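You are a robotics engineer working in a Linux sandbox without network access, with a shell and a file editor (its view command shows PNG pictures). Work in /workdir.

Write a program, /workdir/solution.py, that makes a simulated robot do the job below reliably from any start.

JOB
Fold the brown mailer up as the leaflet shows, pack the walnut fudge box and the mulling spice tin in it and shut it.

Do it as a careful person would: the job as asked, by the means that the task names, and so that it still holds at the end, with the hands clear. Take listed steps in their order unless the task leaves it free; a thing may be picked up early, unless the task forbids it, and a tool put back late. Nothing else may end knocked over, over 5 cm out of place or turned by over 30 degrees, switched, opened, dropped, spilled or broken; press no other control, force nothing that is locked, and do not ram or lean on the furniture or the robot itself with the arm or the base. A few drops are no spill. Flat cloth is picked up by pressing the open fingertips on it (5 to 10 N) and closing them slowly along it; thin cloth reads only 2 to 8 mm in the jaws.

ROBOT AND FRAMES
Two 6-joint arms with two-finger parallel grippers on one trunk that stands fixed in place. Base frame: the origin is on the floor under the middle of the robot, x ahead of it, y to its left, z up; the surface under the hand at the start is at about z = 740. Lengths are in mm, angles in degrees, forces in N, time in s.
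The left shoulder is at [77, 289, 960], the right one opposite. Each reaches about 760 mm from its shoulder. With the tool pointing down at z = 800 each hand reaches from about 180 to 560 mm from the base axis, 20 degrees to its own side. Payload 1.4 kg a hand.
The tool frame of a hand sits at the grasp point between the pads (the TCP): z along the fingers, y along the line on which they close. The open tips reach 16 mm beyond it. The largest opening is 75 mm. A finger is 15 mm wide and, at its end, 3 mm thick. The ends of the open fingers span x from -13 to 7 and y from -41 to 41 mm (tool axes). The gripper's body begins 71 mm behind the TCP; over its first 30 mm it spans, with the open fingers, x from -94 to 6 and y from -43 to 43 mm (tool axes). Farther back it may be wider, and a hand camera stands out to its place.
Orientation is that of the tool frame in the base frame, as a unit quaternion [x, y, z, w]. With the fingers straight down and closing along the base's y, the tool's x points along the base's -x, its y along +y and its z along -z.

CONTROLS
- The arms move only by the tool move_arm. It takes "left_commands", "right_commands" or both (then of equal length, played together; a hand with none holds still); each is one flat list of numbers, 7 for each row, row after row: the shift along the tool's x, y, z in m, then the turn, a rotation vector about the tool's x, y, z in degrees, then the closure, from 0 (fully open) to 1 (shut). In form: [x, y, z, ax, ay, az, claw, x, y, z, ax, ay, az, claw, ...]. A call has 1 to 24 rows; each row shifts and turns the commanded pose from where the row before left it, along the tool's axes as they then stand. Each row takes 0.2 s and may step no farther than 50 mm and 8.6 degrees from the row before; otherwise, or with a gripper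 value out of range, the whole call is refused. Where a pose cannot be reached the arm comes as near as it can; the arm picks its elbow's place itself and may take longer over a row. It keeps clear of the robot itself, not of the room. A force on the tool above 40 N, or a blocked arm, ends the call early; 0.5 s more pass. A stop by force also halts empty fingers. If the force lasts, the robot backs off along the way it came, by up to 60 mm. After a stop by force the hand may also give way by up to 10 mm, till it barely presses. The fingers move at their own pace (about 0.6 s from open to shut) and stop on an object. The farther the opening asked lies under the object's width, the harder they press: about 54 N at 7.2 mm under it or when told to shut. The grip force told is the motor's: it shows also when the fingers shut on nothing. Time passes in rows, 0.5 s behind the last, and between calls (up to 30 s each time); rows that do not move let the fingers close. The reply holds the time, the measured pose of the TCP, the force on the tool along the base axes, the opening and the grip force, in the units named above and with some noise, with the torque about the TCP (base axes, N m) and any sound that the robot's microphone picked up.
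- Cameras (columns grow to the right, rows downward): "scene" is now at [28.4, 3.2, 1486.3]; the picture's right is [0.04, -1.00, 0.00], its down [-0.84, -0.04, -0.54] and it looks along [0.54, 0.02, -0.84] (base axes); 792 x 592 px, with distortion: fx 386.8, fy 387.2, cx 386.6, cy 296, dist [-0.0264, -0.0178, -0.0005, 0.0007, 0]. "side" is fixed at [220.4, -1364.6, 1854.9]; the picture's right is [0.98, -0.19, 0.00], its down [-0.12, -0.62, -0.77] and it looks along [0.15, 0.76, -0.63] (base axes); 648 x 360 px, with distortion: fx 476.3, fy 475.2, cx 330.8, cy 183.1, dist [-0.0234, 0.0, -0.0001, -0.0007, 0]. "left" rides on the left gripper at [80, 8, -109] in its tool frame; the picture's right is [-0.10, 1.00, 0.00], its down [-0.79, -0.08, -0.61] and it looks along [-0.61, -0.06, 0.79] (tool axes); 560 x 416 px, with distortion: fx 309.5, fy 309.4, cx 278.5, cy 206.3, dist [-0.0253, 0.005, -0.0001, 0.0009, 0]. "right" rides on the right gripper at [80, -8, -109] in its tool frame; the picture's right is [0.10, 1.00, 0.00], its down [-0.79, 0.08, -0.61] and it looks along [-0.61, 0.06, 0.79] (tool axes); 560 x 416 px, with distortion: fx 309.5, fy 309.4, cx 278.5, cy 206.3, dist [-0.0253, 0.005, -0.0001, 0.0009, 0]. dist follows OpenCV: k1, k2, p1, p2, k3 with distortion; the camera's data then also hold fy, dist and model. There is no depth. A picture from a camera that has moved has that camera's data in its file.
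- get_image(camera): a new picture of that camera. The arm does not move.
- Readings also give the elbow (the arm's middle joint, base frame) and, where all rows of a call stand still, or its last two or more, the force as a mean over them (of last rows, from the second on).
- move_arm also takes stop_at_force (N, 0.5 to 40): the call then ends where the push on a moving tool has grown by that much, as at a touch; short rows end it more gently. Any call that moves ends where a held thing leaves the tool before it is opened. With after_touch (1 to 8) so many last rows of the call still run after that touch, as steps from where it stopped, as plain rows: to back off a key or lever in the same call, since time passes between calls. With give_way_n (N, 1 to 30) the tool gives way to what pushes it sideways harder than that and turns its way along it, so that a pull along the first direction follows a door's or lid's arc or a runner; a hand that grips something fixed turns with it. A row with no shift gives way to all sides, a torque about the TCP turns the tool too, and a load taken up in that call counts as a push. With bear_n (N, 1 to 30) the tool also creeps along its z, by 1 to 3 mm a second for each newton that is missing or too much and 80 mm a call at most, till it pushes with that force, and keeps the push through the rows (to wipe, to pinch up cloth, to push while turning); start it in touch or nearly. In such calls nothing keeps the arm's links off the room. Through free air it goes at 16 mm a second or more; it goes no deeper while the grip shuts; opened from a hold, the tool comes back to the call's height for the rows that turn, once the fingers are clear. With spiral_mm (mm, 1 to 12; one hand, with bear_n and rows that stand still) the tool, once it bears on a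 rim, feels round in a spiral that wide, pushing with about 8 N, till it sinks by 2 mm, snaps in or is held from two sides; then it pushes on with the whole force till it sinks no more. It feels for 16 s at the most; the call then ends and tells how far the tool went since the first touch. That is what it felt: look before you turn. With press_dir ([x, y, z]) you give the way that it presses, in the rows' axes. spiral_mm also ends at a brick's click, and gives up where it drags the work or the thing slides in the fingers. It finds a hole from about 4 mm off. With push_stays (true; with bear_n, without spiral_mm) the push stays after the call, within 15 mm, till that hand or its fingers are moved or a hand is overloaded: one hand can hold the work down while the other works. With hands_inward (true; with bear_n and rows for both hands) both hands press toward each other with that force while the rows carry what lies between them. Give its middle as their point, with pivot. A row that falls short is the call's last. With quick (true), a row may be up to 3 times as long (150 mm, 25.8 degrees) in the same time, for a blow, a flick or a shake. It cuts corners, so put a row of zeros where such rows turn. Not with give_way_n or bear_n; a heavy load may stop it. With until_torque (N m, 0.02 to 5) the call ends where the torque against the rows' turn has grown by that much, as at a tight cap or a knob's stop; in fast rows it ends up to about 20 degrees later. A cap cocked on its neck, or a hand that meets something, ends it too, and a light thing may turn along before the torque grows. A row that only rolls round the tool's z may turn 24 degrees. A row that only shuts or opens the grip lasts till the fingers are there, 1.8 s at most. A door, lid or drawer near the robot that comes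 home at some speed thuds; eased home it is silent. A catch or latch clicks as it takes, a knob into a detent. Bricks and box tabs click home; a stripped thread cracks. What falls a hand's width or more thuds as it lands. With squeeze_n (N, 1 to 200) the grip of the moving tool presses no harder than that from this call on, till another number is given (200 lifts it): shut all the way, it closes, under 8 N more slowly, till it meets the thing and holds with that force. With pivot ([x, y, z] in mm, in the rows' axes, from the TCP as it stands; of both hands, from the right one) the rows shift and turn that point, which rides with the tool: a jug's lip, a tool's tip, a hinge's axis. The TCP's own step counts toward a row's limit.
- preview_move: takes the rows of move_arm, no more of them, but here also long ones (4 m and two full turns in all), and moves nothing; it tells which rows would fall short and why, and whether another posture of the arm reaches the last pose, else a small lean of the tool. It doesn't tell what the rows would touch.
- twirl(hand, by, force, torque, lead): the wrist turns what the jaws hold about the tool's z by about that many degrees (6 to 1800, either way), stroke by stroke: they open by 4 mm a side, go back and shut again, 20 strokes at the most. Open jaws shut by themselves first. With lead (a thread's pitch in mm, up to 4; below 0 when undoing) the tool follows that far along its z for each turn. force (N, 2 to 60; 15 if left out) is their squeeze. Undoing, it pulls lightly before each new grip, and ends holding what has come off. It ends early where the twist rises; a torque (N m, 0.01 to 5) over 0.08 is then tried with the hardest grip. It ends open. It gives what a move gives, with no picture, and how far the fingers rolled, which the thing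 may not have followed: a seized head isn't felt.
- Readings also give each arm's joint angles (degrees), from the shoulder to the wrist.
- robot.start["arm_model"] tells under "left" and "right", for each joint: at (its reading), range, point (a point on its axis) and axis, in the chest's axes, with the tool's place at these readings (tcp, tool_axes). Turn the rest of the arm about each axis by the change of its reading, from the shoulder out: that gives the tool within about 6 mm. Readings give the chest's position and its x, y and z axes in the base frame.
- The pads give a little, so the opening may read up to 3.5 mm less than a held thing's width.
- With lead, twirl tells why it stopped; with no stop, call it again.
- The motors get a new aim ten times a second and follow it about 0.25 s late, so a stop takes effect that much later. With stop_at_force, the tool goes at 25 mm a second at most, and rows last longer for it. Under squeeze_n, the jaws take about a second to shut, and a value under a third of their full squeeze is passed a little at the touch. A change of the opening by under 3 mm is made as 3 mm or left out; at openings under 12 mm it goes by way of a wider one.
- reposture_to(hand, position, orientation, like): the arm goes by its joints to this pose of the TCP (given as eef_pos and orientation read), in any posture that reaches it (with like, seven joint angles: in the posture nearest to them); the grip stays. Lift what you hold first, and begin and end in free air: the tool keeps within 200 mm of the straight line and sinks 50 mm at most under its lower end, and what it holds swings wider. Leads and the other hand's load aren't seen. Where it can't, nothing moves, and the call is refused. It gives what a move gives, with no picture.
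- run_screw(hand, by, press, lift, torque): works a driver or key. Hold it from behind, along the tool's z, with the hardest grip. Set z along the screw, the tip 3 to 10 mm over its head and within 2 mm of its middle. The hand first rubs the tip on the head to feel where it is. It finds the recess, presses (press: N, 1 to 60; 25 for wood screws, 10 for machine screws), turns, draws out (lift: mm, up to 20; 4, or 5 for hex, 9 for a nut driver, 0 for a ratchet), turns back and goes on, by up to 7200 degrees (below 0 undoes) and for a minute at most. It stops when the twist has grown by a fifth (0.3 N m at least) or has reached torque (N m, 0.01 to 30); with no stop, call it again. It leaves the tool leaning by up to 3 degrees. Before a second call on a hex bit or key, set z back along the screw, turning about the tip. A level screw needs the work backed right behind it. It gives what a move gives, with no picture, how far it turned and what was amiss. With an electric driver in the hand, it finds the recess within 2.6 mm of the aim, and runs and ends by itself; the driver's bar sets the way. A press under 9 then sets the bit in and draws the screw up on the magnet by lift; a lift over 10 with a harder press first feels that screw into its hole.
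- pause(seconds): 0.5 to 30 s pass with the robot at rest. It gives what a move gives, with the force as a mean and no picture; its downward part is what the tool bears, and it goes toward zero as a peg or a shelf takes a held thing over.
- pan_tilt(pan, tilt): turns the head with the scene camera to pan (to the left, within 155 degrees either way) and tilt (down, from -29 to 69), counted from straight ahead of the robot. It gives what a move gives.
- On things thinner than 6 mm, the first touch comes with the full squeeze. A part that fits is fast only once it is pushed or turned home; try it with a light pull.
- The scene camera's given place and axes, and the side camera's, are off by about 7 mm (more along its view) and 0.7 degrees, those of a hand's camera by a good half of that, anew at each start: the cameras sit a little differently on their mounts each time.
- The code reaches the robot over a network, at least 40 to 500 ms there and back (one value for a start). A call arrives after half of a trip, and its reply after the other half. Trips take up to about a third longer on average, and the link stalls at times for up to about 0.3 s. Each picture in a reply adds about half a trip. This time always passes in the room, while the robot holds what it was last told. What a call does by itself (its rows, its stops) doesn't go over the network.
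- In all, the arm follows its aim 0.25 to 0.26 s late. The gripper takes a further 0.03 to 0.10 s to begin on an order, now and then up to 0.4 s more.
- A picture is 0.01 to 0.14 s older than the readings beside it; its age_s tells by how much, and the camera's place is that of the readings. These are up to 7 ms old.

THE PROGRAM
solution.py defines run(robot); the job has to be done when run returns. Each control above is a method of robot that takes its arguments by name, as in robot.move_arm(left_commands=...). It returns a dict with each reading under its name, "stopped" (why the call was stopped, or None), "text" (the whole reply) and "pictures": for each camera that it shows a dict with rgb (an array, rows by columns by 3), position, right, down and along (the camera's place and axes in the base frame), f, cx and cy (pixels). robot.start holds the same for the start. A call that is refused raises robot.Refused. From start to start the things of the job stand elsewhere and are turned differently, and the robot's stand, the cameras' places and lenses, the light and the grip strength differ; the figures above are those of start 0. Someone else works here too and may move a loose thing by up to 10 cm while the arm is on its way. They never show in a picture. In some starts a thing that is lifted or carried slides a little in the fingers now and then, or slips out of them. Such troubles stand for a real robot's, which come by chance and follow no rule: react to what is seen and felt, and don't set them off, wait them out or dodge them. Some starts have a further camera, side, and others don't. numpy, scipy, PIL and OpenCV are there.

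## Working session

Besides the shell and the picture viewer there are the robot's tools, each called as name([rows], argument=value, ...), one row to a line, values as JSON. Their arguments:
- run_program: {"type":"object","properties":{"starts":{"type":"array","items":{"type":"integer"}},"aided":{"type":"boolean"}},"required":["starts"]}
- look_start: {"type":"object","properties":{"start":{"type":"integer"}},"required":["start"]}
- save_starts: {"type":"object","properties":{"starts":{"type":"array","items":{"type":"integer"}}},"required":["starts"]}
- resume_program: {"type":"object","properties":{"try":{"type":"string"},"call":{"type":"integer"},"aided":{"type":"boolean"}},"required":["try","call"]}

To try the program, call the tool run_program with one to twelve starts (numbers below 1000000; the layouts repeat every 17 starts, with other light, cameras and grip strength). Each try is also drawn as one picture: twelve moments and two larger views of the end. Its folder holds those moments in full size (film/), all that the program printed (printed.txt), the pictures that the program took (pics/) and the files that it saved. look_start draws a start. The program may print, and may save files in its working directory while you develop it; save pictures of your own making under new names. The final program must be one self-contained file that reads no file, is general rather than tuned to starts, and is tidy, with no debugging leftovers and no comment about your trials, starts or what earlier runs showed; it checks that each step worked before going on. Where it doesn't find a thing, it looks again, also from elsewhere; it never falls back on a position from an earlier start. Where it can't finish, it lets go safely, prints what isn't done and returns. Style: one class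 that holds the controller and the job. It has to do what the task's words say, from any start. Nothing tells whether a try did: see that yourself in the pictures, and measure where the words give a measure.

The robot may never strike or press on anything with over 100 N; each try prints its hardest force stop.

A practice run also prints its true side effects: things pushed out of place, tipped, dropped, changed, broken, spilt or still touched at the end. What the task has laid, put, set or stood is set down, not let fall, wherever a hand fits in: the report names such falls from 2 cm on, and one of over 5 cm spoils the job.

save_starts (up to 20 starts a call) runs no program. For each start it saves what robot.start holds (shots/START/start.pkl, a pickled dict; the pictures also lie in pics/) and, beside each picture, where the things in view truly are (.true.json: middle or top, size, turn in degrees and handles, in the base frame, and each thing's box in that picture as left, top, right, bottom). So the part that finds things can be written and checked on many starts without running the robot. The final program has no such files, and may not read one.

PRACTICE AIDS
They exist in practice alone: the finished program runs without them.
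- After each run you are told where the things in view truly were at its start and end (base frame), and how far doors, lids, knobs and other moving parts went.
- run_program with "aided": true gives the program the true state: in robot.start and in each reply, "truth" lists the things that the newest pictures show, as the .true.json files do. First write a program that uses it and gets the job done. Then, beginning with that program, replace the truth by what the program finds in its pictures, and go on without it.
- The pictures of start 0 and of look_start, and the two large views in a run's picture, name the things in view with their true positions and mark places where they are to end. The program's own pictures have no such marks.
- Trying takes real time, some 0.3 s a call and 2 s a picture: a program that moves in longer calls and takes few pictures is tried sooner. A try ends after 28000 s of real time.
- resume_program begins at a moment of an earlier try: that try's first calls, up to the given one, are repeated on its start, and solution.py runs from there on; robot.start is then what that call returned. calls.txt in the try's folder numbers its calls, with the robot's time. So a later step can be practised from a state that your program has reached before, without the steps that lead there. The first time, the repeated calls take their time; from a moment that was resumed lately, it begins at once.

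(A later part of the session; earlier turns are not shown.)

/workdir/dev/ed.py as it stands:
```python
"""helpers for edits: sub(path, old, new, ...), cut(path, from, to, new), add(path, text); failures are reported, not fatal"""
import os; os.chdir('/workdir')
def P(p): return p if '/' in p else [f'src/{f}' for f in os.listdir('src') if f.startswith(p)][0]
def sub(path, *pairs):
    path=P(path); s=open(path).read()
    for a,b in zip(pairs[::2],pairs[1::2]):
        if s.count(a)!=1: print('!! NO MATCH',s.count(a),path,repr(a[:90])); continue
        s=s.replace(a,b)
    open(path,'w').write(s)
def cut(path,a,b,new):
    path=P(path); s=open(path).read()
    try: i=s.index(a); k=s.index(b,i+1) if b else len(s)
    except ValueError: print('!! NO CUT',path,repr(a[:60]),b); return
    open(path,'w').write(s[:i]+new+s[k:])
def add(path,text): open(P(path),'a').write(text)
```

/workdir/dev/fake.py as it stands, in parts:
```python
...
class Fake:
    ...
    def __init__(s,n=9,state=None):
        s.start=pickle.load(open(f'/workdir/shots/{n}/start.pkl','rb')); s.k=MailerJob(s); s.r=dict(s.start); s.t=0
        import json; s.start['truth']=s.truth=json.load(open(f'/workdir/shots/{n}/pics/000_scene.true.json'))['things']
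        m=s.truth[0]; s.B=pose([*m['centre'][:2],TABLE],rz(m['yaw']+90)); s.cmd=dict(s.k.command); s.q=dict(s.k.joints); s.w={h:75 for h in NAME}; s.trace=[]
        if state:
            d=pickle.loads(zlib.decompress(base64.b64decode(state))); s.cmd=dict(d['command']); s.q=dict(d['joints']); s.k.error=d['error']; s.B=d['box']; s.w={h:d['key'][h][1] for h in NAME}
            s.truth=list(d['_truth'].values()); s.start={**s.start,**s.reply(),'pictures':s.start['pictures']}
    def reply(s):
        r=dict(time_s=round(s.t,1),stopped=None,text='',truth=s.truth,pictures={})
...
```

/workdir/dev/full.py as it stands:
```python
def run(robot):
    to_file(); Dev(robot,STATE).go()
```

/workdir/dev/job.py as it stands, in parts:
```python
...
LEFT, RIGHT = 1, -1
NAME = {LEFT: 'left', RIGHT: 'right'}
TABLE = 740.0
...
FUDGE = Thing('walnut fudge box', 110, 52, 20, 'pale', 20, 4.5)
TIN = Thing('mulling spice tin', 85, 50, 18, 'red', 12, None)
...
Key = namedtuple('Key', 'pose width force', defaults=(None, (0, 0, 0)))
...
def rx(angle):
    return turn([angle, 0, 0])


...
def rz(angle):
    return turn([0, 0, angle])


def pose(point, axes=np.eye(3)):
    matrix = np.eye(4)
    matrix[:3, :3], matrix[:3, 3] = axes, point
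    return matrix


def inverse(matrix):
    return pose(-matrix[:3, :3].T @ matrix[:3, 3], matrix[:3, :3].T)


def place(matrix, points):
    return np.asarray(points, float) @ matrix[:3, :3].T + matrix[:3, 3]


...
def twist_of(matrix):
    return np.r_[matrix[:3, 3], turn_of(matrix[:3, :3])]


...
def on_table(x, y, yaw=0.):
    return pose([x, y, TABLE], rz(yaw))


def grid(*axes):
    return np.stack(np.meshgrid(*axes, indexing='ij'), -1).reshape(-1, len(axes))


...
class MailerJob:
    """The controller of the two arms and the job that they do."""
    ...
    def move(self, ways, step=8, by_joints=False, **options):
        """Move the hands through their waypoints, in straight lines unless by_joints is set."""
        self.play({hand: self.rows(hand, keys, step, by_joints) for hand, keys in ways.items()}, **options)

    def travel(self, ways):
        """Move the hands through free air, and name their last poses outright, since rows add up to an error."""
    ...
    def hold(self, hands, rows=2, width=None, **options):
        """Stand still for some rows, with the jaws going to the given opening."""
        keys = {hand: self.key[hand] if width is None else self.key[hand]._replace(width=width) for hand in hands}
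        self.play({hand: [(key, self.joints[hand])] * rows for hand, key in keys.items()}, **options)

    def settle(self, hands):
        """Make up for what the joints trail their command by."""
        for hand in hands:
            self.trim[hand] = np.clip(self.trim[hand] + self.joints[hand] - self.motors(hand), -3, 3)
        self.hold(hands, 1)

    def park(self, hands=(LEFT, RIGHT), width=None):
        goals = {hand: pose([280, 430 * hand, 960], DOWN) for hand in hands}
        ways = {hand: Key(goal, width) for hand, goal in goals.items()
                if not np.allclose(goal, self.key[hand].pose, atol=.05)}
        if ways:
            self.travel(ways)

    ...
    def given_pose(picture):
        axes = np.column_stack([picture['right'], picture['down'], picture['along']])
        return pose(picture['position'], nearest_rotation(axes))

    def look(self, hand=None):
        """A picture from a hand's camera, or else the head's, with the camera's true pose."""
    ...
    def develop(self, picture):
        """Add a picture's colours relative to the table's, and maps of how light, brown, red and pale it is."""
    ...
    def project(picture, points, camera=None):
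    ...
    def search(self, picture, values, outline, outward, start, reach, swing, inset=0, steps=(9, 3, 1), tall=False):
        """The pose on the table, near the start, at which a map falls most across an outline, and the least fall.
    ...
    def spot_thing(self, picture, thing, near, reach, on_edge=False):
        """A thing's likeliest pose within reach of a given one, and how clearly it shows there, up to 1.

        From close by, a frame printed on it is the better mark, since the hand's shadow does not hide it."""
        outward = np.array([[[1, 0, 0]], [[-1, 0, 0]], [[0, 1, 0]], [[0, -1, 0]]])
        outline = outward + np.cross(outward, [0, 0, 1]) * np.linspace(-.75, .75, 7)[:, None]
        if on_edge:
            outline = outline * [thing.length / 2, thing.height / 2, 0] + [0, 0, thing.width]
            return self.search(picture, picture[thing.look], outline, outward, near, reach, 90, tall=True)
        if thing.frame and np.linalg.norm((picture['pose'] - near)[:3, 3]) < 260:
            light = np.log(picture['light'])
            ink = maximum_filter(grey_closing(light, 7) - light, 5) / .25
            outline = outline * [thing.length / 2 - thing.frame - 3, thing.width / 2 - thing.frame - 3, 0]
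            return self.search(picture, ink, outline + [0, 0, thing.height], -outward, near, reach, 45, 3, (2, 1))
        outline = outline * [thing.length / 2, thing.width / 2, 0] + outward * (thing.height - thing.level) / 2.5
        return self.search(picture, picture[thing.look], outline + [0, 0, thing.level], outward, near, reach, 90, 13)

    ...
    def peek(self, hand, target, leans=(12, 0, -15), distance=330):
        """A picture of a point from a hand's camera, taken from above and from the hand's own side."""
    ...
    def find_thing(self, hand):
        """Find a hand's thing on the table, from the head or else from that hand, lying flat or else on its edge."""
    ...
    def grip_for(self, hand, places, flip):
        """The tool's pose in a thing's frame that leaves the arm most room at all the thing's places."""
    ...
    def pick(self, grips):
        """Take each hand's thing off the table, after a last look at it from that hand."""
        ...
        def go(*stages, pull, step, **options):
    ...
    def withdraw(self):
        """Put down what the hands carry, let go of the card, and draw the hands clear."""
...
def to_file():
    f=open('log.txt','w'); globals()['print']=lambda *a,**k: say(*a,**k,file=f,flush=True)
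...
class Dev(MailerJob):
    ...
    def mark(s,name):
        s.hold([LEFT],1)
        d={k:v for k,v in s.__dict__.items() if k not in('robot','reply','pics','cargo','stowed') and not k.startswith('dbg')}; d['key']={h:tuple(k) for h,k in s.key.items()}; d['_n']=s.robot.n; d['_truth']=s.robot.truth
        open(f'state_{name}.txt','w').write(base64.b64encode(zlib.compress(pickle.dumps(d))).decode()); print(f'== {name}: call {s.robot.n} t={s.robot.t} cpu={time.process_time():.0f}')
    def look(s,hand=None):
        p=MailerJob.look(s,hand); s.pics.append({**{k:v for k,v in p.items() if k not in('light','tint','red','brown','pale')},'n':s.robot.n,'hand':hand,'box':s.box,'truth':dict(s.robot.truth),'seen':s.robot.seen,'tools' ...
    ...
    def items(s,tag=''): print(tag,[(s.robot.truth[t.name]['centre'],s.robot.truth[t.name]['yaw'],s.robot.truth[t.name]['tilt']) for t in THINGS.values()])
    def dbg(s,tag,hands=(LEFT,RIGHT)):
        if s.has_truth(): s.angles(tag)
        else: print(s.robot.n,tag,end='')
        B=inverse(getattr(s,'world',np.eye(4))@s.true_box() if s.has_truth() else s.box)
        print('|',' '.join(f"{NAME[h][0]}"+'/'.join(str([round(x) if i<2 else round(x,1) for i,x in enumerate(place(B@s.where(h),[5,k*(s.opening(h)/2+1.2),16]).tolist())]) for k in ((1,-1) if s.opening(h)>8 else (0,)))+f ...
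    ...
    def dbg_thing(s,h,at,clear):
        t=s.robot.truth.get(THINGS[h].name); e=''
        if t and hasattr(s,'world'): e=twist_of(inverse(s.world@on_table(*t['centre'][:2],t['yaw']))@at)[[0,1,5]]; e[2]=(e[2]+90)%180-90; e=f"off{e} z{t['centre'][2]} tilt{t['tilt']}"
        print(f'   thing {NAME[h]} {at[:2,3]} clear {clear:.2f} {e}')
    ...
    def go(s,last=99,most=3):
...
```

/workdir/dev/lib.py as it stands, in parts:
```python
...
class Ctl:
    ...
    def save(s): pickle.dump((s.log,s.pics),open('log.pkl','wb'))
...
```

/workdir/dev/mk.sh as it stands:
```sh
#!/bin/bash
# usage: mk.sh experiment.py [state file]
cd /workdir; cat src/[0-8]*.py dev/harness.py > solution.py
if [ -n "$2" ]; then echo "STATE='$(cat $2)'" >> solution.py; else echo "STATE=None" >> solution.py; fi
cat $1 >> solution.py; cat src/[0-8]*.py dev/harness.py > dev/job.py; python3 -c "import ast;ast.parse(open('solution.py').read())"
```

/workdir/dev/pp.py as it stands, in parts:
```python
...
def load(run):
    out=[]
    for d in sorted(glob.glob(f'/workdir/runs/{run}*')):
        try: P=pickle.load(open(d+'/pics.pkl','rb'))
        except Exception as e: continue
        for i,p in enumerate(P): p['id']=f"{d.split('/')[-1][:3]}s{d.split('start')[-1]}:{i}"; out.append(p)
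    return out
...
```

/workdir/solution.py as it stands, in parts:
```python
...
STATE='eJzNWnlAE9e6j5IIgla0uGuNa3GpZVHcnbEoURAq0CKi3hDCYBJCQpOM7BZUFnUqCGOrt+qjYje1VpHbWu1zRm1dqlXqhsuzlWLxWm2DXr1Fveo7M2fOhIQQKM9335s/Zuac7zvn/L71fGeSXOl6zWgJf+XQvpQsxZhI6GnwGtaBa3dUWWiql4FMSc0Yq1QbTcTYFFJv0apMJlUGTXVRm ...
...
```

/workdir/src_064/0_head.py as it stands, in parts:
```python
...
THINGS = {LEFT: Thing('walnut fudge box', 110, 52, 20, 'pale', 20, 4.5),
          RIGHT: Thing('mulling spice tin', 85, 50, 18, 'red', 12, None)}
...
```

View /workdir/runs/086_start127/film.png

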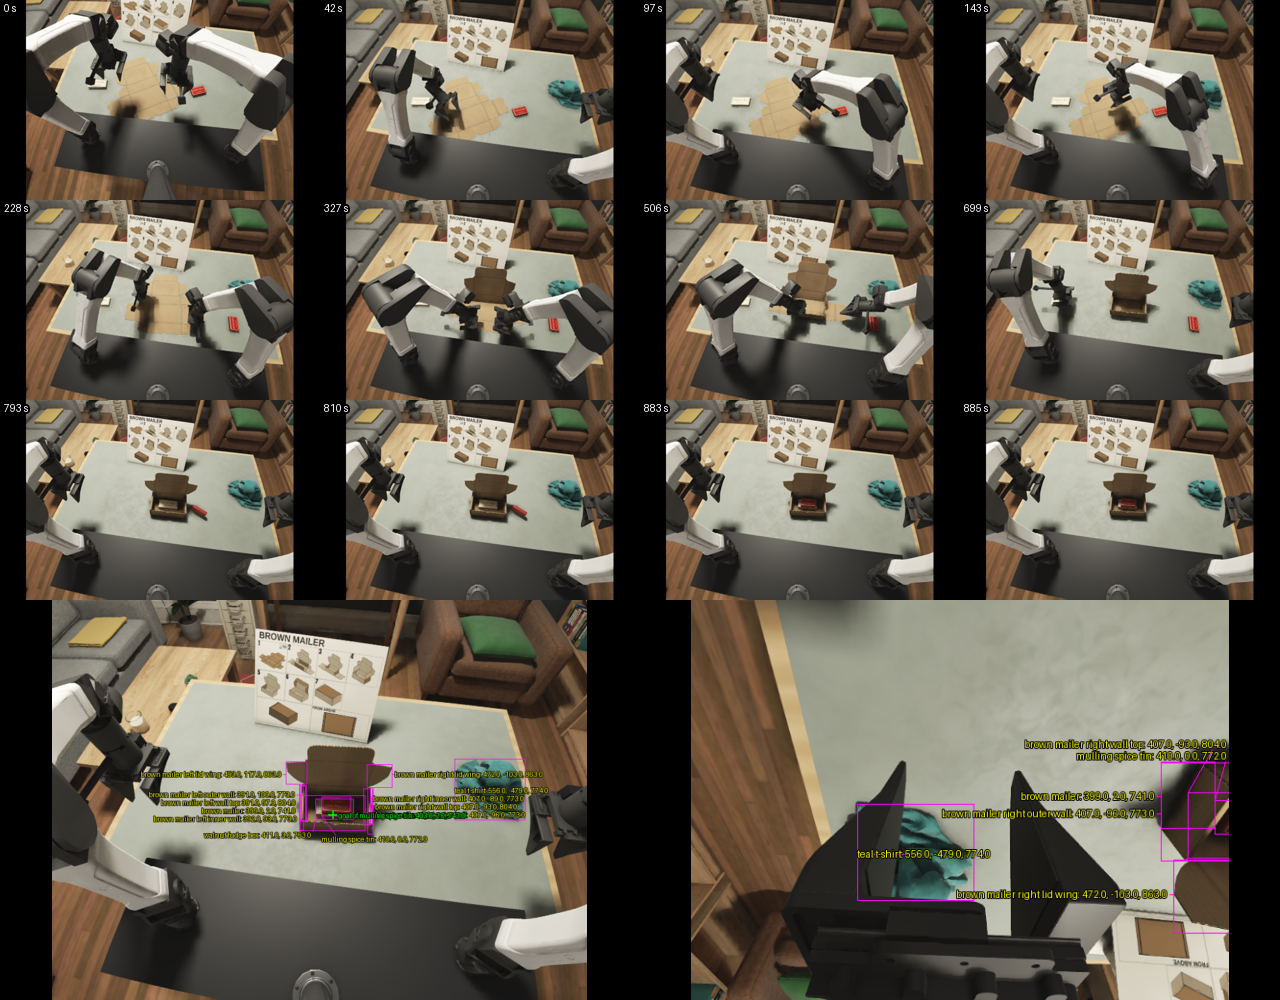

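```bash
cd /workdir/dev; cat > /tmp/t.py <<'EOF'
from fake import *
import glob, pickle
from multiprocessing import Pool
j=MailerJob.__new__(MailerJob)
def sample_rgb(p,pt):
    x,y=j.project(p,np.array(pt,float)); return np.median(p['rgb'][int(y)-1:int(y)+2,int(x)-1:int(x)+2].reshape(-1,3),0)
def work(f):
    P=[p for p in pickle.load(open(f,'rb')) if not p['hand']]
    if len(P)<30: return []
    rng=np.random.default_rng(len(f)+len(P)); out=[]
    first=next(p for p in P[3:] if FUDGE.name in p['truth'] and TIN.name in p['truth'])
    last=P[-1]
    if last['truth'][TIN.name]['centre'][2]<760: return []
    for h,t in THINGS.items():
        e=j.develop(dict(first)); at,c=j.spot_thing(e,t,on_table(410,370*h),260)
        if c<.7: continue
        px=np.array([sample_rgb(first,place(at,[a*t.length*.3,b*t.width*.36,t.height])) for a in(-1,0,1) for b in (-1,1)]); top=np.median(px,0)
        e=j.develop(dict(last)); out.append(('empty',h,j.spot_thing(e,t,on_table(410,370*h),260)[1],j.spot_thing(e,t,on_table(410,370*h),260,True)[1]))
        for k in range(3):
            T=on_table(rng.uniform(320,440),h*rng.uniform(165,380),rng.uniform(-90,90)); im=last['rgb'].copy(); S=4
            C=grid([-.5,.5],[-.5,.5],[0,1])*[t.length,t.height,t.width]
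            def paint(pts,col):
                m=np.zeros(im.shape[:2],np.uint8); cv2.fillConvexPoly(m,cv2.convexHull((j.project(last,place(T,pts))*16).astype(np.int32)),255,cv2.LINE_AA,4)
                m=gaussian_filter(m/255.,.6)[...,None]; im[:]=im*(1-m)+m*(col if col is not None else im*.45)
            paint(np.vstack([C*[1,1,0],C*[1,1,0]+np.outer(C[:,2]/t.width,T[:3,:3].T@[-25,-12,0])]),None)
            paint(C,top*rng.uniform(.45,.8)); paint(C[C[:,2]>0],top)
            e=j.develop({**last,'rgb':im}); r=[]
            for edge in (False,True):
                at,c=j.spot_thing(e,t,on_table(410,370*h),260,edge); d=twist_of(inverse(T)@at)[[0,1,5]]; d[2]=(d[2]+90)%180-90; r.append((c,d))
            use=r[0] if r[0][0]>.62 else r[1]
            out.append(('thing',h,r[0][0]>.62,use[0],*use[1]))
    return out
fs=sorted(glob.glob('/workdir/runs/071_start*/pics.pkl'))[:17]
R=sum(Pool(4).map(work,fs),[])
for h in NAME:
    E=np.array([r[2:] for r in R if r[0]=='empty' and r[1]==h]); print(THINGS[h].name,'empty: flat',np.sort(E[:,0])[-4:]*100,'edge',np.sort(E[:,1])[-4:]*100,len(E))
    A=np.array([r[2:] for r in R if r[0]=='thing' and r[1]==h],float)
    for flat in (1,0):
        B=A[A[:,0]==flat]
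        if len(B): print('  flat model' if flat else '  edge model',len(B),'clear min',np.sort(B[:,1])[:4]*100,'across',np.sort(abs(B[:,3]))[-4:],'along',np.sort(abs(B[:,2]))[-3:],'yaw',np.sort(abs(B[:,4]))[-4:])
EOF
PYTHONPATH=.:$PYTHONPATH timeout 560 python3 /tmp/t.py
```

```text
Traceback (most recent call last):
  File "/tmp/t.py", line 36, in <module>
    E=np.array([r[2:] for r in R if r[0]=='empty' and r[1]==h]); print(THINGS[h].name,'empty: flat',np.sort(E[:,0])[-4:]*100,'edge',np.sort(E[:,1])[-4:]*100,len(E))
                                                                                                            ~^^^^^
IndexError: too many indices for array: array is 1-dimensional, but 2 were indexed
```

```bash
cd /workdir/dev; ls /workdir/runs/*/pics.pkl | sed 's/.*runs.//; s/_.*//' | uniq -c | tail -22 | tr '\n' ' '; cat > /tmp/t2.py <<'EOF'
from fake import *
import pickle,glob
for f in sorted(glob.glob('/workdir/runs/071_start*/pics.pkl'))[:3]+sorted(glob.glob('/workdir/runs/085_start*/pics.pkl')):
    P=[p for p in pickle.load(open(f,'rb')) if not p['hand']]
    print(f,len(P),[(p['n'],p['truth'].get(TIN.name,{}).get('centre')) for p in (P[3],P[-1])])
EOF
PYTHONPATH=.:$PYTHONPATH python3 /tmp/t2.py
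```

```text
      1 059       1 060       1 061       1 062       1 063       2 064       1 066       1 067       1 069       1 070       1 072       1 073       9 074       1 075       1 076       1 077       1 078       4 081       1 082       4 083       2 085       1 086 /workdir/runs/085_start127/pics.pkl 59 [(113, [393.0, -192.0, 749.0]), (564, [408.0, -5.0, 772.0])]
/workdir/runs/085_start128/pics.pkl 53 [(113, [462.0, -382.0, 749.0]), (527, [418.0, -7.0, 772.0])]
```

```bash
cd /workdir/dev; cat ../runs/084_start119/pics/006_scene.json | tr -d '\n ' | cut -c1-400; echo; python3 - <<'EOF'
s=open('/tmp/t.py').read()
a=s.index("    P=[p for p in pickle"); b=s.index("    for h,t in THINGS.items():")
s=s[:a]+'''    import json
    from PIL import Image
    def load(g):
        p=json.load(open(g[:-3]+'json')); p['rgb']=np.array(Image.open(g).convert('RGB')); p['pose']=j.given_pose(p); return p
    G=sorted(glob.glob(f+'/pics/*_scene.png')); first,last=load(G[1]),load(G[-1]); rng=np.random.default_rng(int(f[-3:])); out=[]
'''+s[b:]
s=s.replace("fs=sorted(glob.glob('/workdir/runs/071_start*/pics.pkl'))[:17]","fs=[f for f in sorted(glob.glob('/workdir/runs/079_start*')+glob.glob('/workdir/runs/080_start*')+glob.glob('/workdir/runs/084_start*')) if 'is folded' in open(f+'/printed.txt').read()]")
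open('/tmp/t.py','w').write(s)
EOF
PYTHONPATH=.:$PYTHONPATH timeout 560 python3 /tmp/t.py
```

```text
{"position":[24.0,9.9,1482.5],"right":[0.1406,-0.9901,0.0],"down":[-0.8576,-0.1218,-0.4996],"along":[0.4946,0.0703,-0.8662],"f":412.5,"cx":386.6,"cy":296.0,"fy":413.0,"dist":[-0.0264,-0.0178,-0.0005,0.0007,0],"model":"radial","age_s":0.017}

walnut fudge box empty: flat [64.3 67.7 68.2 68.8] edge [ 99.6  99.6  99.7 100. ] 25
  flat model 15 clear min [62.5 62.5 62.5 63.4] across [333.6 354.1 378.7 380.8] along [370.  398.3 412.3] yaw [67.8 73.8 74.4 86.6]
  edge model 60 clear min [86.8 86.8 90.2 91.8] across [387.  390.3 395.1 415.8] along [395.4 398.4 449.2] yaw [80.1 80.9 86.1 88.8]
mulling spice tin empty: flat [14.  14.5 14.6 15.4] edge [81.2 83.5 85.  86.1] 25
  flat model 35 clear min [62.1 65.6 65.7 66.7] across [ 9.5  9.6  9.7 10. ] along [6.5 6.7 6.9] yaw [17.2 17.3 17.4 17.9]
  edge model 40 clear min [68.8 71.2 71.7 73.4] across [  0.9   1.    1.  389.4] along [  0.9   1.  307.2] yaw [ 1.1  1.2  1.3 16.8]
```

```bash
cd /workdir/dev; cat > /tmp/t3.py <<'EOF'
from fake import *
import glob, json
from PIL import Image
from multiprocessing import Pool
j=MailerJob.__new__(MailerJob)
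def load(g):
    p=json.load(open(g[:-3]+'json')); p['rgb']=np.array(Image.open(g).convert('RGB')); p['pose']=j.given_pose(p); return p
def work(f):
    G=sorted(glob.glob(f+'/pics/*_scene.png')); e=j.develop(load(G[-1])); im=e['rgb'].copy()
    for h,t in THINGS.items():
        for edge in (False,True):
            at,c=j.spot_thing(e,t,on_table(410,370*h),260,edge)
            w,z=(t.height,t.width) if edge else (t.width,t.level)
            P=j.project(e,place(at,[[a*t.length/2,b*w/2,z] for a,b in ((1,1),(1,-1),(-1,-1),(-1,1))])).astype(np.int32)
            if c>.5: cv2.polylines(im,[P],True,(255,0,255) if edge else (0,0,255),2); cv2.putText(im,f'{c:.2f} {at[0,3]:.0f},{at[1,3]:.0f}',tuple(map(int,P[0])),0,.5,(255,255,0),1)
    return im[60:500]
fs=sorted(glob.glob('/workdir/runs/084_start*'))[:6]
R=Pool(4).map(work,fs)
Image.fromarray(np.vstack([np.hstack(R[k:k+2]) for k in (0,2,4)])).save('/workdir/tmp/fp.png')
EOF
PYTHONPATH=.:$PYTHONPATH timeout 560 python3 /tmp/t3.py
```

```text
(no output)
```

View /workdir/tmp/fp.png

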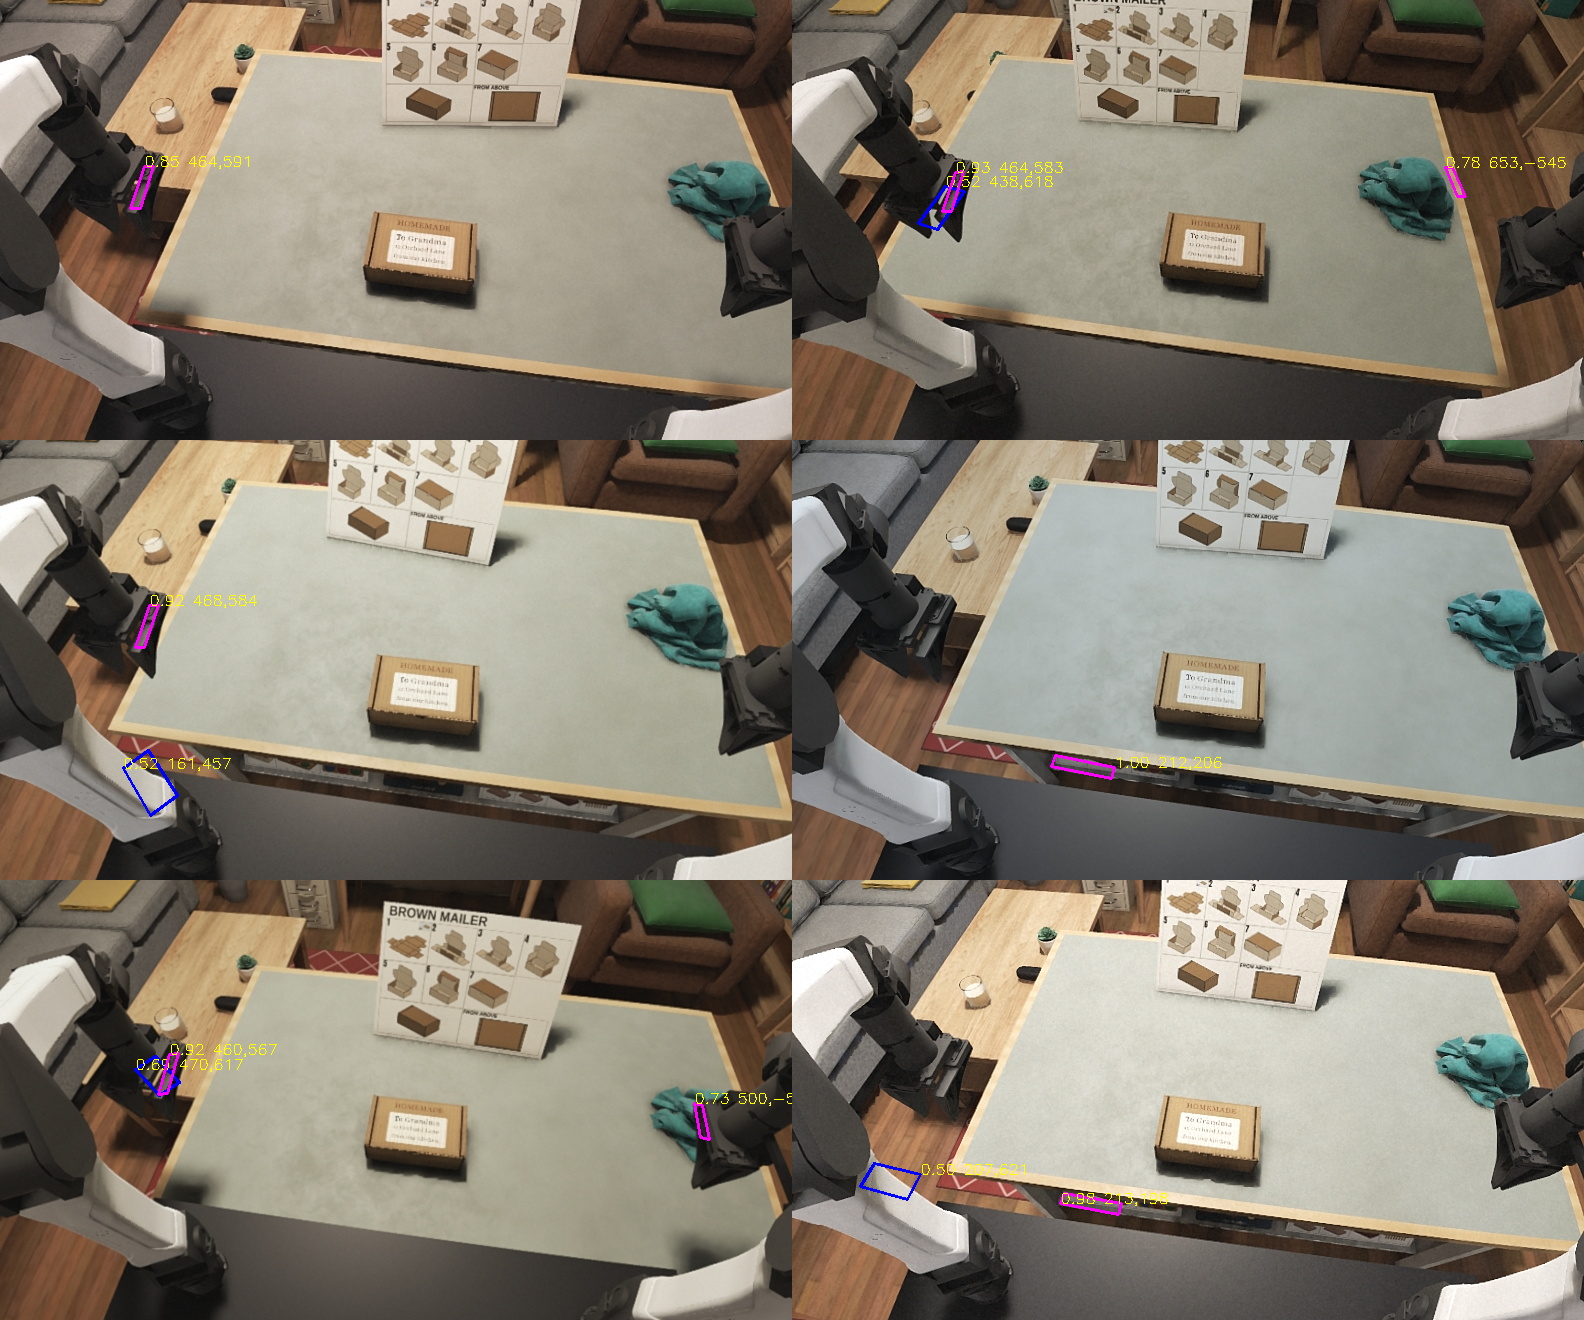

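```bash
cd /workdir/dev; cat > /tmp/e.py <<'EOF'
from ed import *
sub('2_see','''        From close by, a frame printed on it is the better mark, since the hand's shadow does not hide it."""
''','''        From close by, a frame printed on it is the better mark, since the hand's shadow does not hide it.
        In a wide search it has to outdo the table, or a gap between dark things could pass for it."""
        values = np.maximum(picture[thing.look], -.4 if reach > 100 else -np.inf)
''',
"return self.search(picture, picture[thing.look], outline, outward, near, reach, 90, tall=True)","return self.search(picture, values, outline, outward, near, reach, 90, tall=True)",
"return self.search(picture, picture[thing.look], outline + [0, 0, thing.level]","return self.search(picture, values, outline + [0, 0, thing.level]")
EOF
PYTHONPATH=.:$PYTHONPATH python3 /tmp/e.py; ./mk.sh dev/full.py; PYTHONPATH=.:$PYTHONPATH timeout 280 python3 /tmp/t.py
cat > /tmp/t4.py <<'EOF'
from fake import *
import glob, json
from PIL import Image
from multiprocessing import Pool
j=MailerJob.__new__(MailerJob)
def load(g):
    p=json.load(open(g[:-3]+'json')); p['rgb']=np.array(Image.open(g).convert('RGB')); p['pose']=j.given_pose(p); return p
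def work(f):
    G=sorted(glob.glob(f+'/pics/*_scene.png')); out=[]
    for g in G[3:36:8]:
        e=j.develop(load(g))
        for h,t in THINGS.items():
            at,c=j.spot_thing(e,t,on_table(410,370*h),260)
            a0,c0=j.spot_thing(e,t,at,30)
            out.append((h,c,c0,g[-30:],*at[:2,3].round()))
    return out
fs=sorted(glob.glob('/workdir/runs/079_start*')+glob.glob('/workdir/runs/080_start*')+glob.glob('/workdir/runs/084_start*'))
R=sum(Pool(4).map(work,fs),[])
for h in NAME:
    A=[r for r in R if r[0]==h and r[2]>.7]; print(h,len(A),'of',len(R)//2,'lowest',[(round(r[1],2),round(r[2],2),r[3][:-10]) for r in sorted(A,key=lambda r:r[1])[:6]], 'median',np.median([r[1] for r in A]).round(2))
EOF
PYTHONPATH=.:$PYTHONPATH timeout 280 python3 /tmp/t4.py
```

```text
walnut fudge box empty: flat [26.4 29.  29.6 36.3] edge [42.8 46.3 49.3 49.5] 25
  edge model 75 clear min [55.  67.4 69.8 70.8] across [1.6 2.  2.5 3. ] along [ 1.8  2.2 40.8] yaw [1.3 1.6 1.7 5. ]
mulling spice tin empty: flat [14.  14.5 14.6 15.4] edge [63.  68.  71.6 75.5] 25
  flat model 35 clear min [62.1 65.6 65.7 66.7] across [ 9.5  9.6  9.7 10. ] along [6.5 6.7 6.9] yaw [17.2 17.3 17.4 17.9]
  edge model 40 clear min [68.8 71.2 71.7 73.4] across [0.9 1.  1.  1.2] along [0.9 0.9 1. ] yaw [1.  1.1 1.2 1.3]
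1 114 of 140 lowest [(np.float32(0.56), np.float32(0.79), '80_start118/pics/224'), (np.float32(0.66), np.float32(0.94), '84_start123/pics/226'), (np.float32(0.7), np.float32(0.7), '80_start111/pics/137'), (np.float32(0.71), np.float32(0.8), '84_start122/pics/245'), (np.float32(0.72), np.float32(0.79), '84_start122/pics/172'), (np.float32(0.72), np.float32(0.79), '84_start122/pics/344')] median 0.88
-1 132 of 140 lowest [(np.float32(0.73), np.float32(0.73), '80_start111/pics/174'), (np.float32(0.74), np.float32(0.74), '80_start111/pics/418'), (np.float32(0.74), np.float32(0.74), '80_start111/pics/349'), (np.float32(0.74), np.float32(0.74), '80_start111/pics/137'), (np.float32(0.75), np.float32(0.75), '79_start107/pics/246'), (np.float32(0.77), np.float32(0.77), '80_start108/pics/173')] median 0.89
```

```bash
cd /workdir/dev; cat > /tmp/e.py <<'EOF'
from ed import *
sub('2_see',"return self.search(picture, values, outline, outward, near, reach, 90, tall=True)","return self.search(picture, np.maximum(values, 0), outline, outward, near, reach, 90, tall=True)")
EOF
PYTHONPATH=.:$PYTHONPATH python3 /tmp/e.py; ./mk.sh dev/full.py; PYTHONPATH=.:$PYTHONPATH timeout 280 python3 /tmp/t.py
cd /workdir; cat > tmp/x.py <<'EOF'
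def run(robot):
    to_file(); j=Dev(robot,STATE)
    for h,t in THINGS.items():
        for target in (400, 350), (400, 520), (520, 300), (300, 250):
            p=j.peek(h, np.array([target[0], target[1] * h, TABLE])); at,c=j.spot_thing(p,t,on_table(410,370*h),260); j.dbg_thing(h,at,c)
    h=LEFT
    for roll,z in (80,42),(76,40),(84,45):
        try:
            j.find_thing(h)
            _,grip,goal=max([(*j.grip_for(h,[j.lying[h],at],flip),at) for at in (on_table(370,280,yaw) for yaw in (0,180)) for flip in (0,180)],key=lambda c:c[0])
            j.pick({h:grip}); yaw=0 if goal[0,0]>0 else 180
            def k(r,z,out=0): return pose([380,230+out,TABLE+z],rx(-r))@pose([0,0,-10],rz(yaw))@grip
            j.travel({h:[k(0,80),k(roll,80)]}); j.move({h:k(roll,z)},6); j.settle([h]); j.dbg('low',[h]); j.held={}
            j.move({h:Key(k(roll,z+1),57)},6); j.move({h:[Key(k(roll,z+1,25),57)]},25); j.hold([h],3); j.move({h:[k(roll,z+5,60),k(roll,z+90,70)]},20); j.park(); j.look(); j.items('stood')
            if j.robot.truth[FUDGE.name]['tilt']>45: break
        except Stuck as e: print('x',e); j.withdraw()
    j.mark('edge'); j.go(12,6); j.items('after')
EOF
dev/mk.sh tmp/x.py runs/085_start128/state_11.txt; grep "^== 11:" runs/085_start128/log.txt
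```

```text
walnut fudge box empty: flat [26.4 29.  29.6 36.3] edge [27.5 28.7 33.  40.3] 25
  edge model 75 clear min [55.  67.4 69.5 70.8] across [1.5 1.5 1.5 1.6] along [1.8 1.8 1.8] yaw [1.3 1.6 1.6 1.7]
mulling spice tin empty: flat [14.  14.5 14.6 15.4] edge [46.5 48.8 55.9 56.3] 25
  flat model 35 clear min [62.1 65.6 65.7 66.7] across [ 9.5  9.6  9.7 10. ] along [6.5 6.7 6.9] yaw [17.2 17.3 17.4 17.9]
  edge model 40 clear min [68.8 71.2 71.7 73.4] across [0.9 1.  1.  1.2] along [0.9 0.9 1. ] yaw [1.  1.1 1.2 1.3]
== 11: call 365 t=630.8 cpu=38
```

resume_program(try="085_start128", call=365, aided=true)

```text
start 128: the program ran to its end; ended at 824 s after 125 calls; force stops 0; side effects: none; picture: runs/087_start128/film.png
truly, at the start (base frame, mm): brown mailer middle [405.0, -68.0, 741.0], turned -94.0 degrees; walnut fudge box middle [436.0, 265.0, 750.0], turned -119.0 degrees; brown mailer inside top [409.0, -68.0, 743.0], turned -94.0 degrees; mulling spice tin middle [462.0, -382.0, 749.0], turned -77.0 degrees; brown mailer right front ear middle [307.0, -183.0, 741.0], turned to -0.0 degrees (shut 90.0, open 0.0); brown mailer right outer wall middle [396.0, -198.0, 741.0], turned to -0.0 degrees (shut 90.0, open 0.0); brown mailer right wall top middle [393.0, -233.0, 741.0], turned to 0.0 degrees (shut 90.0, open 0.0); brown mailer right inner wall middle [391.0, -267.0, 741.0], turned to 0.0 degrees (shut 90.0, open 0.0); brown mailer front wall middle [315.0, -62.0, 741.0], turned to 0.0 degrees (shut 90.0, open 0.0); brown mailer right back ear middle [485.0, -195.0, 741.0], turned to 0.0 degrees (shut 90.0, open 0.0); brown mailer left front ear middle [324.0, 59.0, 741.0], turned to -0.0 degrees (shut 90.0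, open 0.0); brown mailer back wall middle [495.0, -74.0, 741.0], turned to -0.0 degrees (shut 90.0, open 0.0); brown mailer right lid wing middle [577.0, -191.0, 741.0], turned to 0.0 degrees (shut 90.0, open 0.0); brown mailer left wall top middle [416.0, 96.0, 741.0], turned to 0.0 degrees (shut 90.0, open 0.0); brown mailer left outer wall middle [414.0, 61.0, 741.0], turned to -0.0 degrees (shut 90.0, open 0.0); brown mailer left inner wall middle [418.0, 130.0, 741.0], turned to 0.0 degrees (shut 90.0, open 0.0)
truly, at the end (base frame, mm): brown mailer middle [412.0, -6.0, 741.0], turned -92.0 degrees; walnut fudge box middle [421.0, -6.0, 753.0], turned 89.0 degrees; brown mailer inside top [416.0, -6.0, 743.0], turned -92.0 degrees; mulling spice tin middle [462.0, -382.0, 749.0], turned -77.0 degrees; brown mailer right lid wing middle [471.0, -118.0, 863.0], turned to -10.0 degrees (shut 90.0, open 0.0); brown mailer left lid wing middle [477.0, 102.0, 863.0], turned to -9.5 degrees (shut 90.0, open 0.0); brown mailer left wall top middle [414.0, 89.0, 804.0], turned to 92.9 degrees (shut 90.0, open 0.0); brown mailer right wall top middle [409.0, -101.0, 805.0], turned to 89.8 degrees (shut 90.0, open 0.0); brown mailer left front ear middle [381.0, 90.0, 772.0], turned to 89.5 degrees (shut 90.0, open 0.0); brown mailer left outer wall middle [414.0, 93.0, 773.0], turned to 89.6 degrees (shut 90.0, open 0.0); brown mailer right outer wall middle [409.0, -104.0, 773.0], turned to 89.6 degrees (shut 90.0, open 0.0); brown mailer left inner wall middle [414.0, 85.0, 773.0], turned to 86.5 degrees (shut 90.0, open 0.0); brown mailer right inner wall middle [409.0, -97.0, 774.0], turned to 89.6 degrees (shut 90.0, open 0.0); brown mailer left back ear middle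 [447.0, 88.0, 771.0], turned to 89.5 degrees (shut 90.0, open 0.0); brown mailer right back ear middle [441.0, -102.0, 771.0], turned to 89.5 degrees (shut 90.0, open 0.0)
truly, parts that move: brown mailer right front ear turns from 90 (shut) to 0 (open) degrees: -0 at the start, -10.9 to 156.1 on the way, 89.5 at the end; brown mailer right outer wall turns from 90 (shut) to 0 (open) degrees: -0 at the start, -1.4 to 90.4 on the way, 89.6 at the end; brown mailer right wall top turns from 90 (shut) to 0 (open) degrees: 0 at the start, 0 to 93.2 on the way, 89.8 at the end; brown mailer right inner wall turns from 90 (shut) to 0 (open) degrees: 0 at the start, 0 to 111.2 on the way, 89.6 at the end; brown mailer front wall turns from 90 (shut) to 0 (open) degrees: 0 at the start, 0 to 141.5 on the way, 89.5 at the end; brown mailer right back ear turns from 90 (shut) to 0 (open) degrees: 0 at the start, -3.7 to 154.3 on the way, 89.5 at the end; brown mailer left front ear turns from 90 (shut) to 0 (open) degrees: -0 at the start, -13.5 to 156.8 on the way, 89.5 at the end; brown mailer back wall turns from 90 (shut) to 0 (open) degrees: -0 at the start, -0 to 130.5 on the way, 90.6 at the end
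LOG  done 12 t 823.8
```

```bash
cd /workdir; cut -c1-200 $(ls -d runs/*_start128 | tail -1)/log.txt
```

```text
   thing left [366. 375.] clear 0.64 off[-6.   9.   6.1] z750.0 tilt0
   thing left [372. 384.] clear 0.27 off[-12.    0.   20.9] z750.0 tilt0
   thing left [448. 284.] clear 0.16 off[-88.  100.   40.5] z750.0 tilt0
   thing left [363. 369.] clear 0.27 off[-3.  15.  -9.8] z750.0 tilt0
   thing right [ 461. -378.] clear 0.46 off[ 3.4  1.3 -3.8] z749.0 tilt0
   thing right [ 461. -380.] clear 0.59 off[5.3 0.8 1.8] z749.0 tilt0
   thing right [ 458. -373.] clear 0.94 off[-2.2 -0.5  3.3] z749.0 tilt0
   thing right [ 461. -357.] clear 0.36 off[-17.1   6.   41.6] z749.0 tilt0
   thing left [363. 380.] clear 0.84 off[-3.   4.  -1.2] z750.0 tilt0
   thing left [362. 385.] clear 0.95 off[-2.  -1.   0.3] z750.0 tilt0
  [417] the left forearm leant on something, up to 58 N | hardest press of base, trunk or arm so far: 40 N | stopped in row 7 (left hand): the arm was blocked (forearm on something outside)
x a move was cut short (stopped in row 7 (left hand): the arm was blocked (forearm on something outside); the commanded pose is now the measured one)
  [418] left hand out of reach, approached as far as the arm can: row 1 (row 1: the arm can't take that pose from this posture; short by 0.0 mm and 4.0 degrees) | the left forearm leant on something, 
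  [419] hardest press of base, trunk or arm so far: 40 N
  [420] hardest press of base, trunk or arm so far: 40 N
   drift left [-12.3, 2.4, 3.9, -0.2, 0.0, 0.1] left 0.6
  [421] hardest press of base, trunk or arm so far: 40 N
  [422] hardest press of base, trunk or arm so far: 40 N
   thing left [392. 203.] clear 0.95 off[-3.   0.9 -1.7] z750.0 tilt0
  [424] hardest press of base, trunk or arm so far: 40 N
  [425] hardest press of base, trunk or arm so far: 40 N
   thing left [392. 206.] clear 0.79 off[-2.9 -2.1 -1.7] z750.0 tilt0
  [427] hardest press of base, trunk or arm so far: 40 N
  [428] hardest press of base, trunk or arm so far: 40 N
  [429] hardest press of base, trunk or arm so far: 40 N
  [430] hardest press of base, trunk or arm so far: 40 N
  [431] hardest press of base, trunk or arm so far: 40 N
  [432] hardest press of base, trunk or arm so far: 40 N
  [433] hardest press of base, trunk or arm so far: 40 N
  [434] the left forearm leant on something, up to 8 N | hardest press of base, trunk or arm so far: 40 N
  [435] the left forearm leant on something, up to 14 N | hardest press of base, trunk or arm so far: 40 N
435 low box[412, -6, -2, 0] bw=91 fw=90 lbe=90 lfe=90 liw=86 llw=-10 low=90 lwt=93 riw=90 rwt=90 | l[-44,232,17.3]/[-43,219,69.2] F[-2,-2,5] w51 g7
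  [436] the left forearm leant on something, up to 14 N | hardest press of base, trunk or arm so far: 40 N
  [437] the left forearm leant on something, up to 17 N | hardest press of base, trunk or arm so far: 40 N | stopped in row 1 (left hand): the arm was blocked
x a move was cut short (stopped in row 1 (left hand): the arm was blocked; the commanded pose is now the measured one)
  [438] the left forearm leant on something, up to 7 N | hardest press of base, trunk or arm so far: 40 N
  [439] hardest press of base, trunk or arm so far: 40 N
  [440] hardest press of base, trunk or arm so far: 40 N
  [441] hardest press of base, trunk or arm so far: 40 N
  [442] hardest press of base, trunk or arm so far: 40 N
   thing left [381. 201.] clear 0.96 off[-3.   1.1  0.2] z750.0 tilt0
  [444] hardest press of base, trunk or arm so far: 40 N
  [445] hardest press of base, trunk or arm so far: 40 N
   thing left [379. 204.] clear 0.94 off[-1.  -2.   0.2] z750.0 tilt0
  [447] hardest press of base, trunk or arm so far: 40 N
  [448] hardest press of base, trunk or arm so far: 40 N
  [449] hardest press of base, trunk or arm so far: 40 N
  [450] hardest press of base, trunk or arm so far: 40 N
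  [451] hardest press of base, trunk or arm so far: 40 N
x the left hand cannot reach its goal
  [452] hardest press of base, trunk or arm so far: 40 N
  [453] hardest press of base, trunk or arm so far: 40 N
  [454] hardest press of base, trunk or arm so far: 40 N
  [455] hardest press of base, trunk or arm so far: 40 N
  [456] hardest press of base, trunk or arm so far: 40 N
  [457] hardest press of base, trunk or arm so far: 40 N
  [458] hardest press of base, trunk or arm so far: 40 N
  [459] hardest press of base, trunk or arm so far: 40 N
  [460] hardest press of base, trunk or arm so far: 40 N
  [461] hardest press of base, trunk or arm so far: 40 N
  [462] hardest press of base, trunk or arm so far: 40 N
  [463] hardest press of base, trunk or arm so far: 40 N
  [464] hardest press of base, trunk or arm so far: 40 N
== edge: call 464 t=786.9 cpu=6
## pack the walnut fudge box
   thing left [382. 202.] clear 0.96 off[-2.  1. -1.] z750.0 tilt0
  [466] hardest press of base, trunk or arm so far: 40 N
  [467] hardest press of base, trunk or arm so far: 40 N
   thing left [382. 205.] clear 0.95 off[-2. -2.  2.] z750.0 tilt0
  [469] hardest press of base, trunk or arm so far: 40 N
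  [470] hardest press of base, trunk or arm so far: 40 N
  [471] hardest press of base, trunk or arm so far: 40 N
  [472] hardest press of base, trunk or arm so far: 40 N
  [473] hardest press of base, trunk or arm so far: 40 N
  [474] hardest press of base, trunk or arm so far: 40 N
  [475] hardest press of base, trunk or arm so far: 40 N
  [477] hardest press of base, trunk or arm so far: 40 N
  [478] hardest press of base, trunk or arm so far: 40 N
  [479] hardest press of base, trunk or arm so far: 40 N
  [480] hardest press of base, trunk or arm so far: 40 N
  [481] hardest press of base, trunk or arm so far: 40 N
481 set rbe=90 row=90 | l[35,5,22.2]/[-17,3,8.6] F[-2,2,0] w51 g12
  [482] hardest press of base, trunk or arm so far: 40 N
  [483] hardest press of base, trunk or arm so far: 40 N
  [484] hardest press of base, trunk or arm so far: 40 N
  [485] hardest press of base, trunk or arm so far: 40 N
  [486] hardest press of base, trunk or arm so far: 40 N
487 true rlw=-10 survey 0.86 off[ 1.9 -1.   0.4] front=89 back=89 feL=88 feR=88 beL=88 beR=88 outerL=90 outerR=90
   thing left [416.9   0.9] clear 1.00 off[-0.1  1.1 -0.2] z753.0 tilt0
  [490] hardest press of base, trunk or arm so far: 40 N
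== 12: call 490 t=823.8 cpu=8
LOG 1:1 2:1 3:1 4:1 5:1 6:1 7:1 8:1 9:1 10:1 11:1 12:1 t 823.8
after [([421.0, -6.0, 753.0], 89.0, 0), ([462.0, -382.0, 749.0], -77.0, 0)]
```

```bash
cd /workdir/dev; cat > /tmp/t5.py <<'EOF'
from fake import *
import pickle
from PIL import Image
j=MailerJob.__new__(MailerJob)
P=[p for p in pickle.load(open('/workdir/runs/087_start128/pics.pkl','rb')) if p['hand']][:8]; ims=[]
for p in P:
    h=p['hand']; t=THINGS[h]; e=j.develop(dict(p)); at,c=j.spot_thing(e,t,on_table(410,370*h),260); a0,c0=j.spot_thing(e,t,at,40)
    im=e['rgb'].copy()
    for a,col in (at,(255,0,255)),(a0,(0,0,255)):
        cv2.polylines(im,[j.project(e,place(a,[[x*t.length/2,y*t.width/2,t.level] for x,y in ((1,1),(1,-1),(-1,-1),(-1,1))])).astype(np.int32)],True,col,1)
    cv2.putText(im,f'{c:.2f} unclipped {c0:.2f}',(5,20),0,.7,(255,255,0),2); ims.append(cv2.resize(im,(420,312),interpolation=cv2.INTER_AREA))
Image.fromarray(np.vstack([np.hstack(ims[:4]),np.hstack(ims[4:])])).save('/workdir/tmp/pk.png')
EOF
PYTHONPATH=.:$PYTHONPATH python3 /tmp/t5.py
```

```text
(no output)
```

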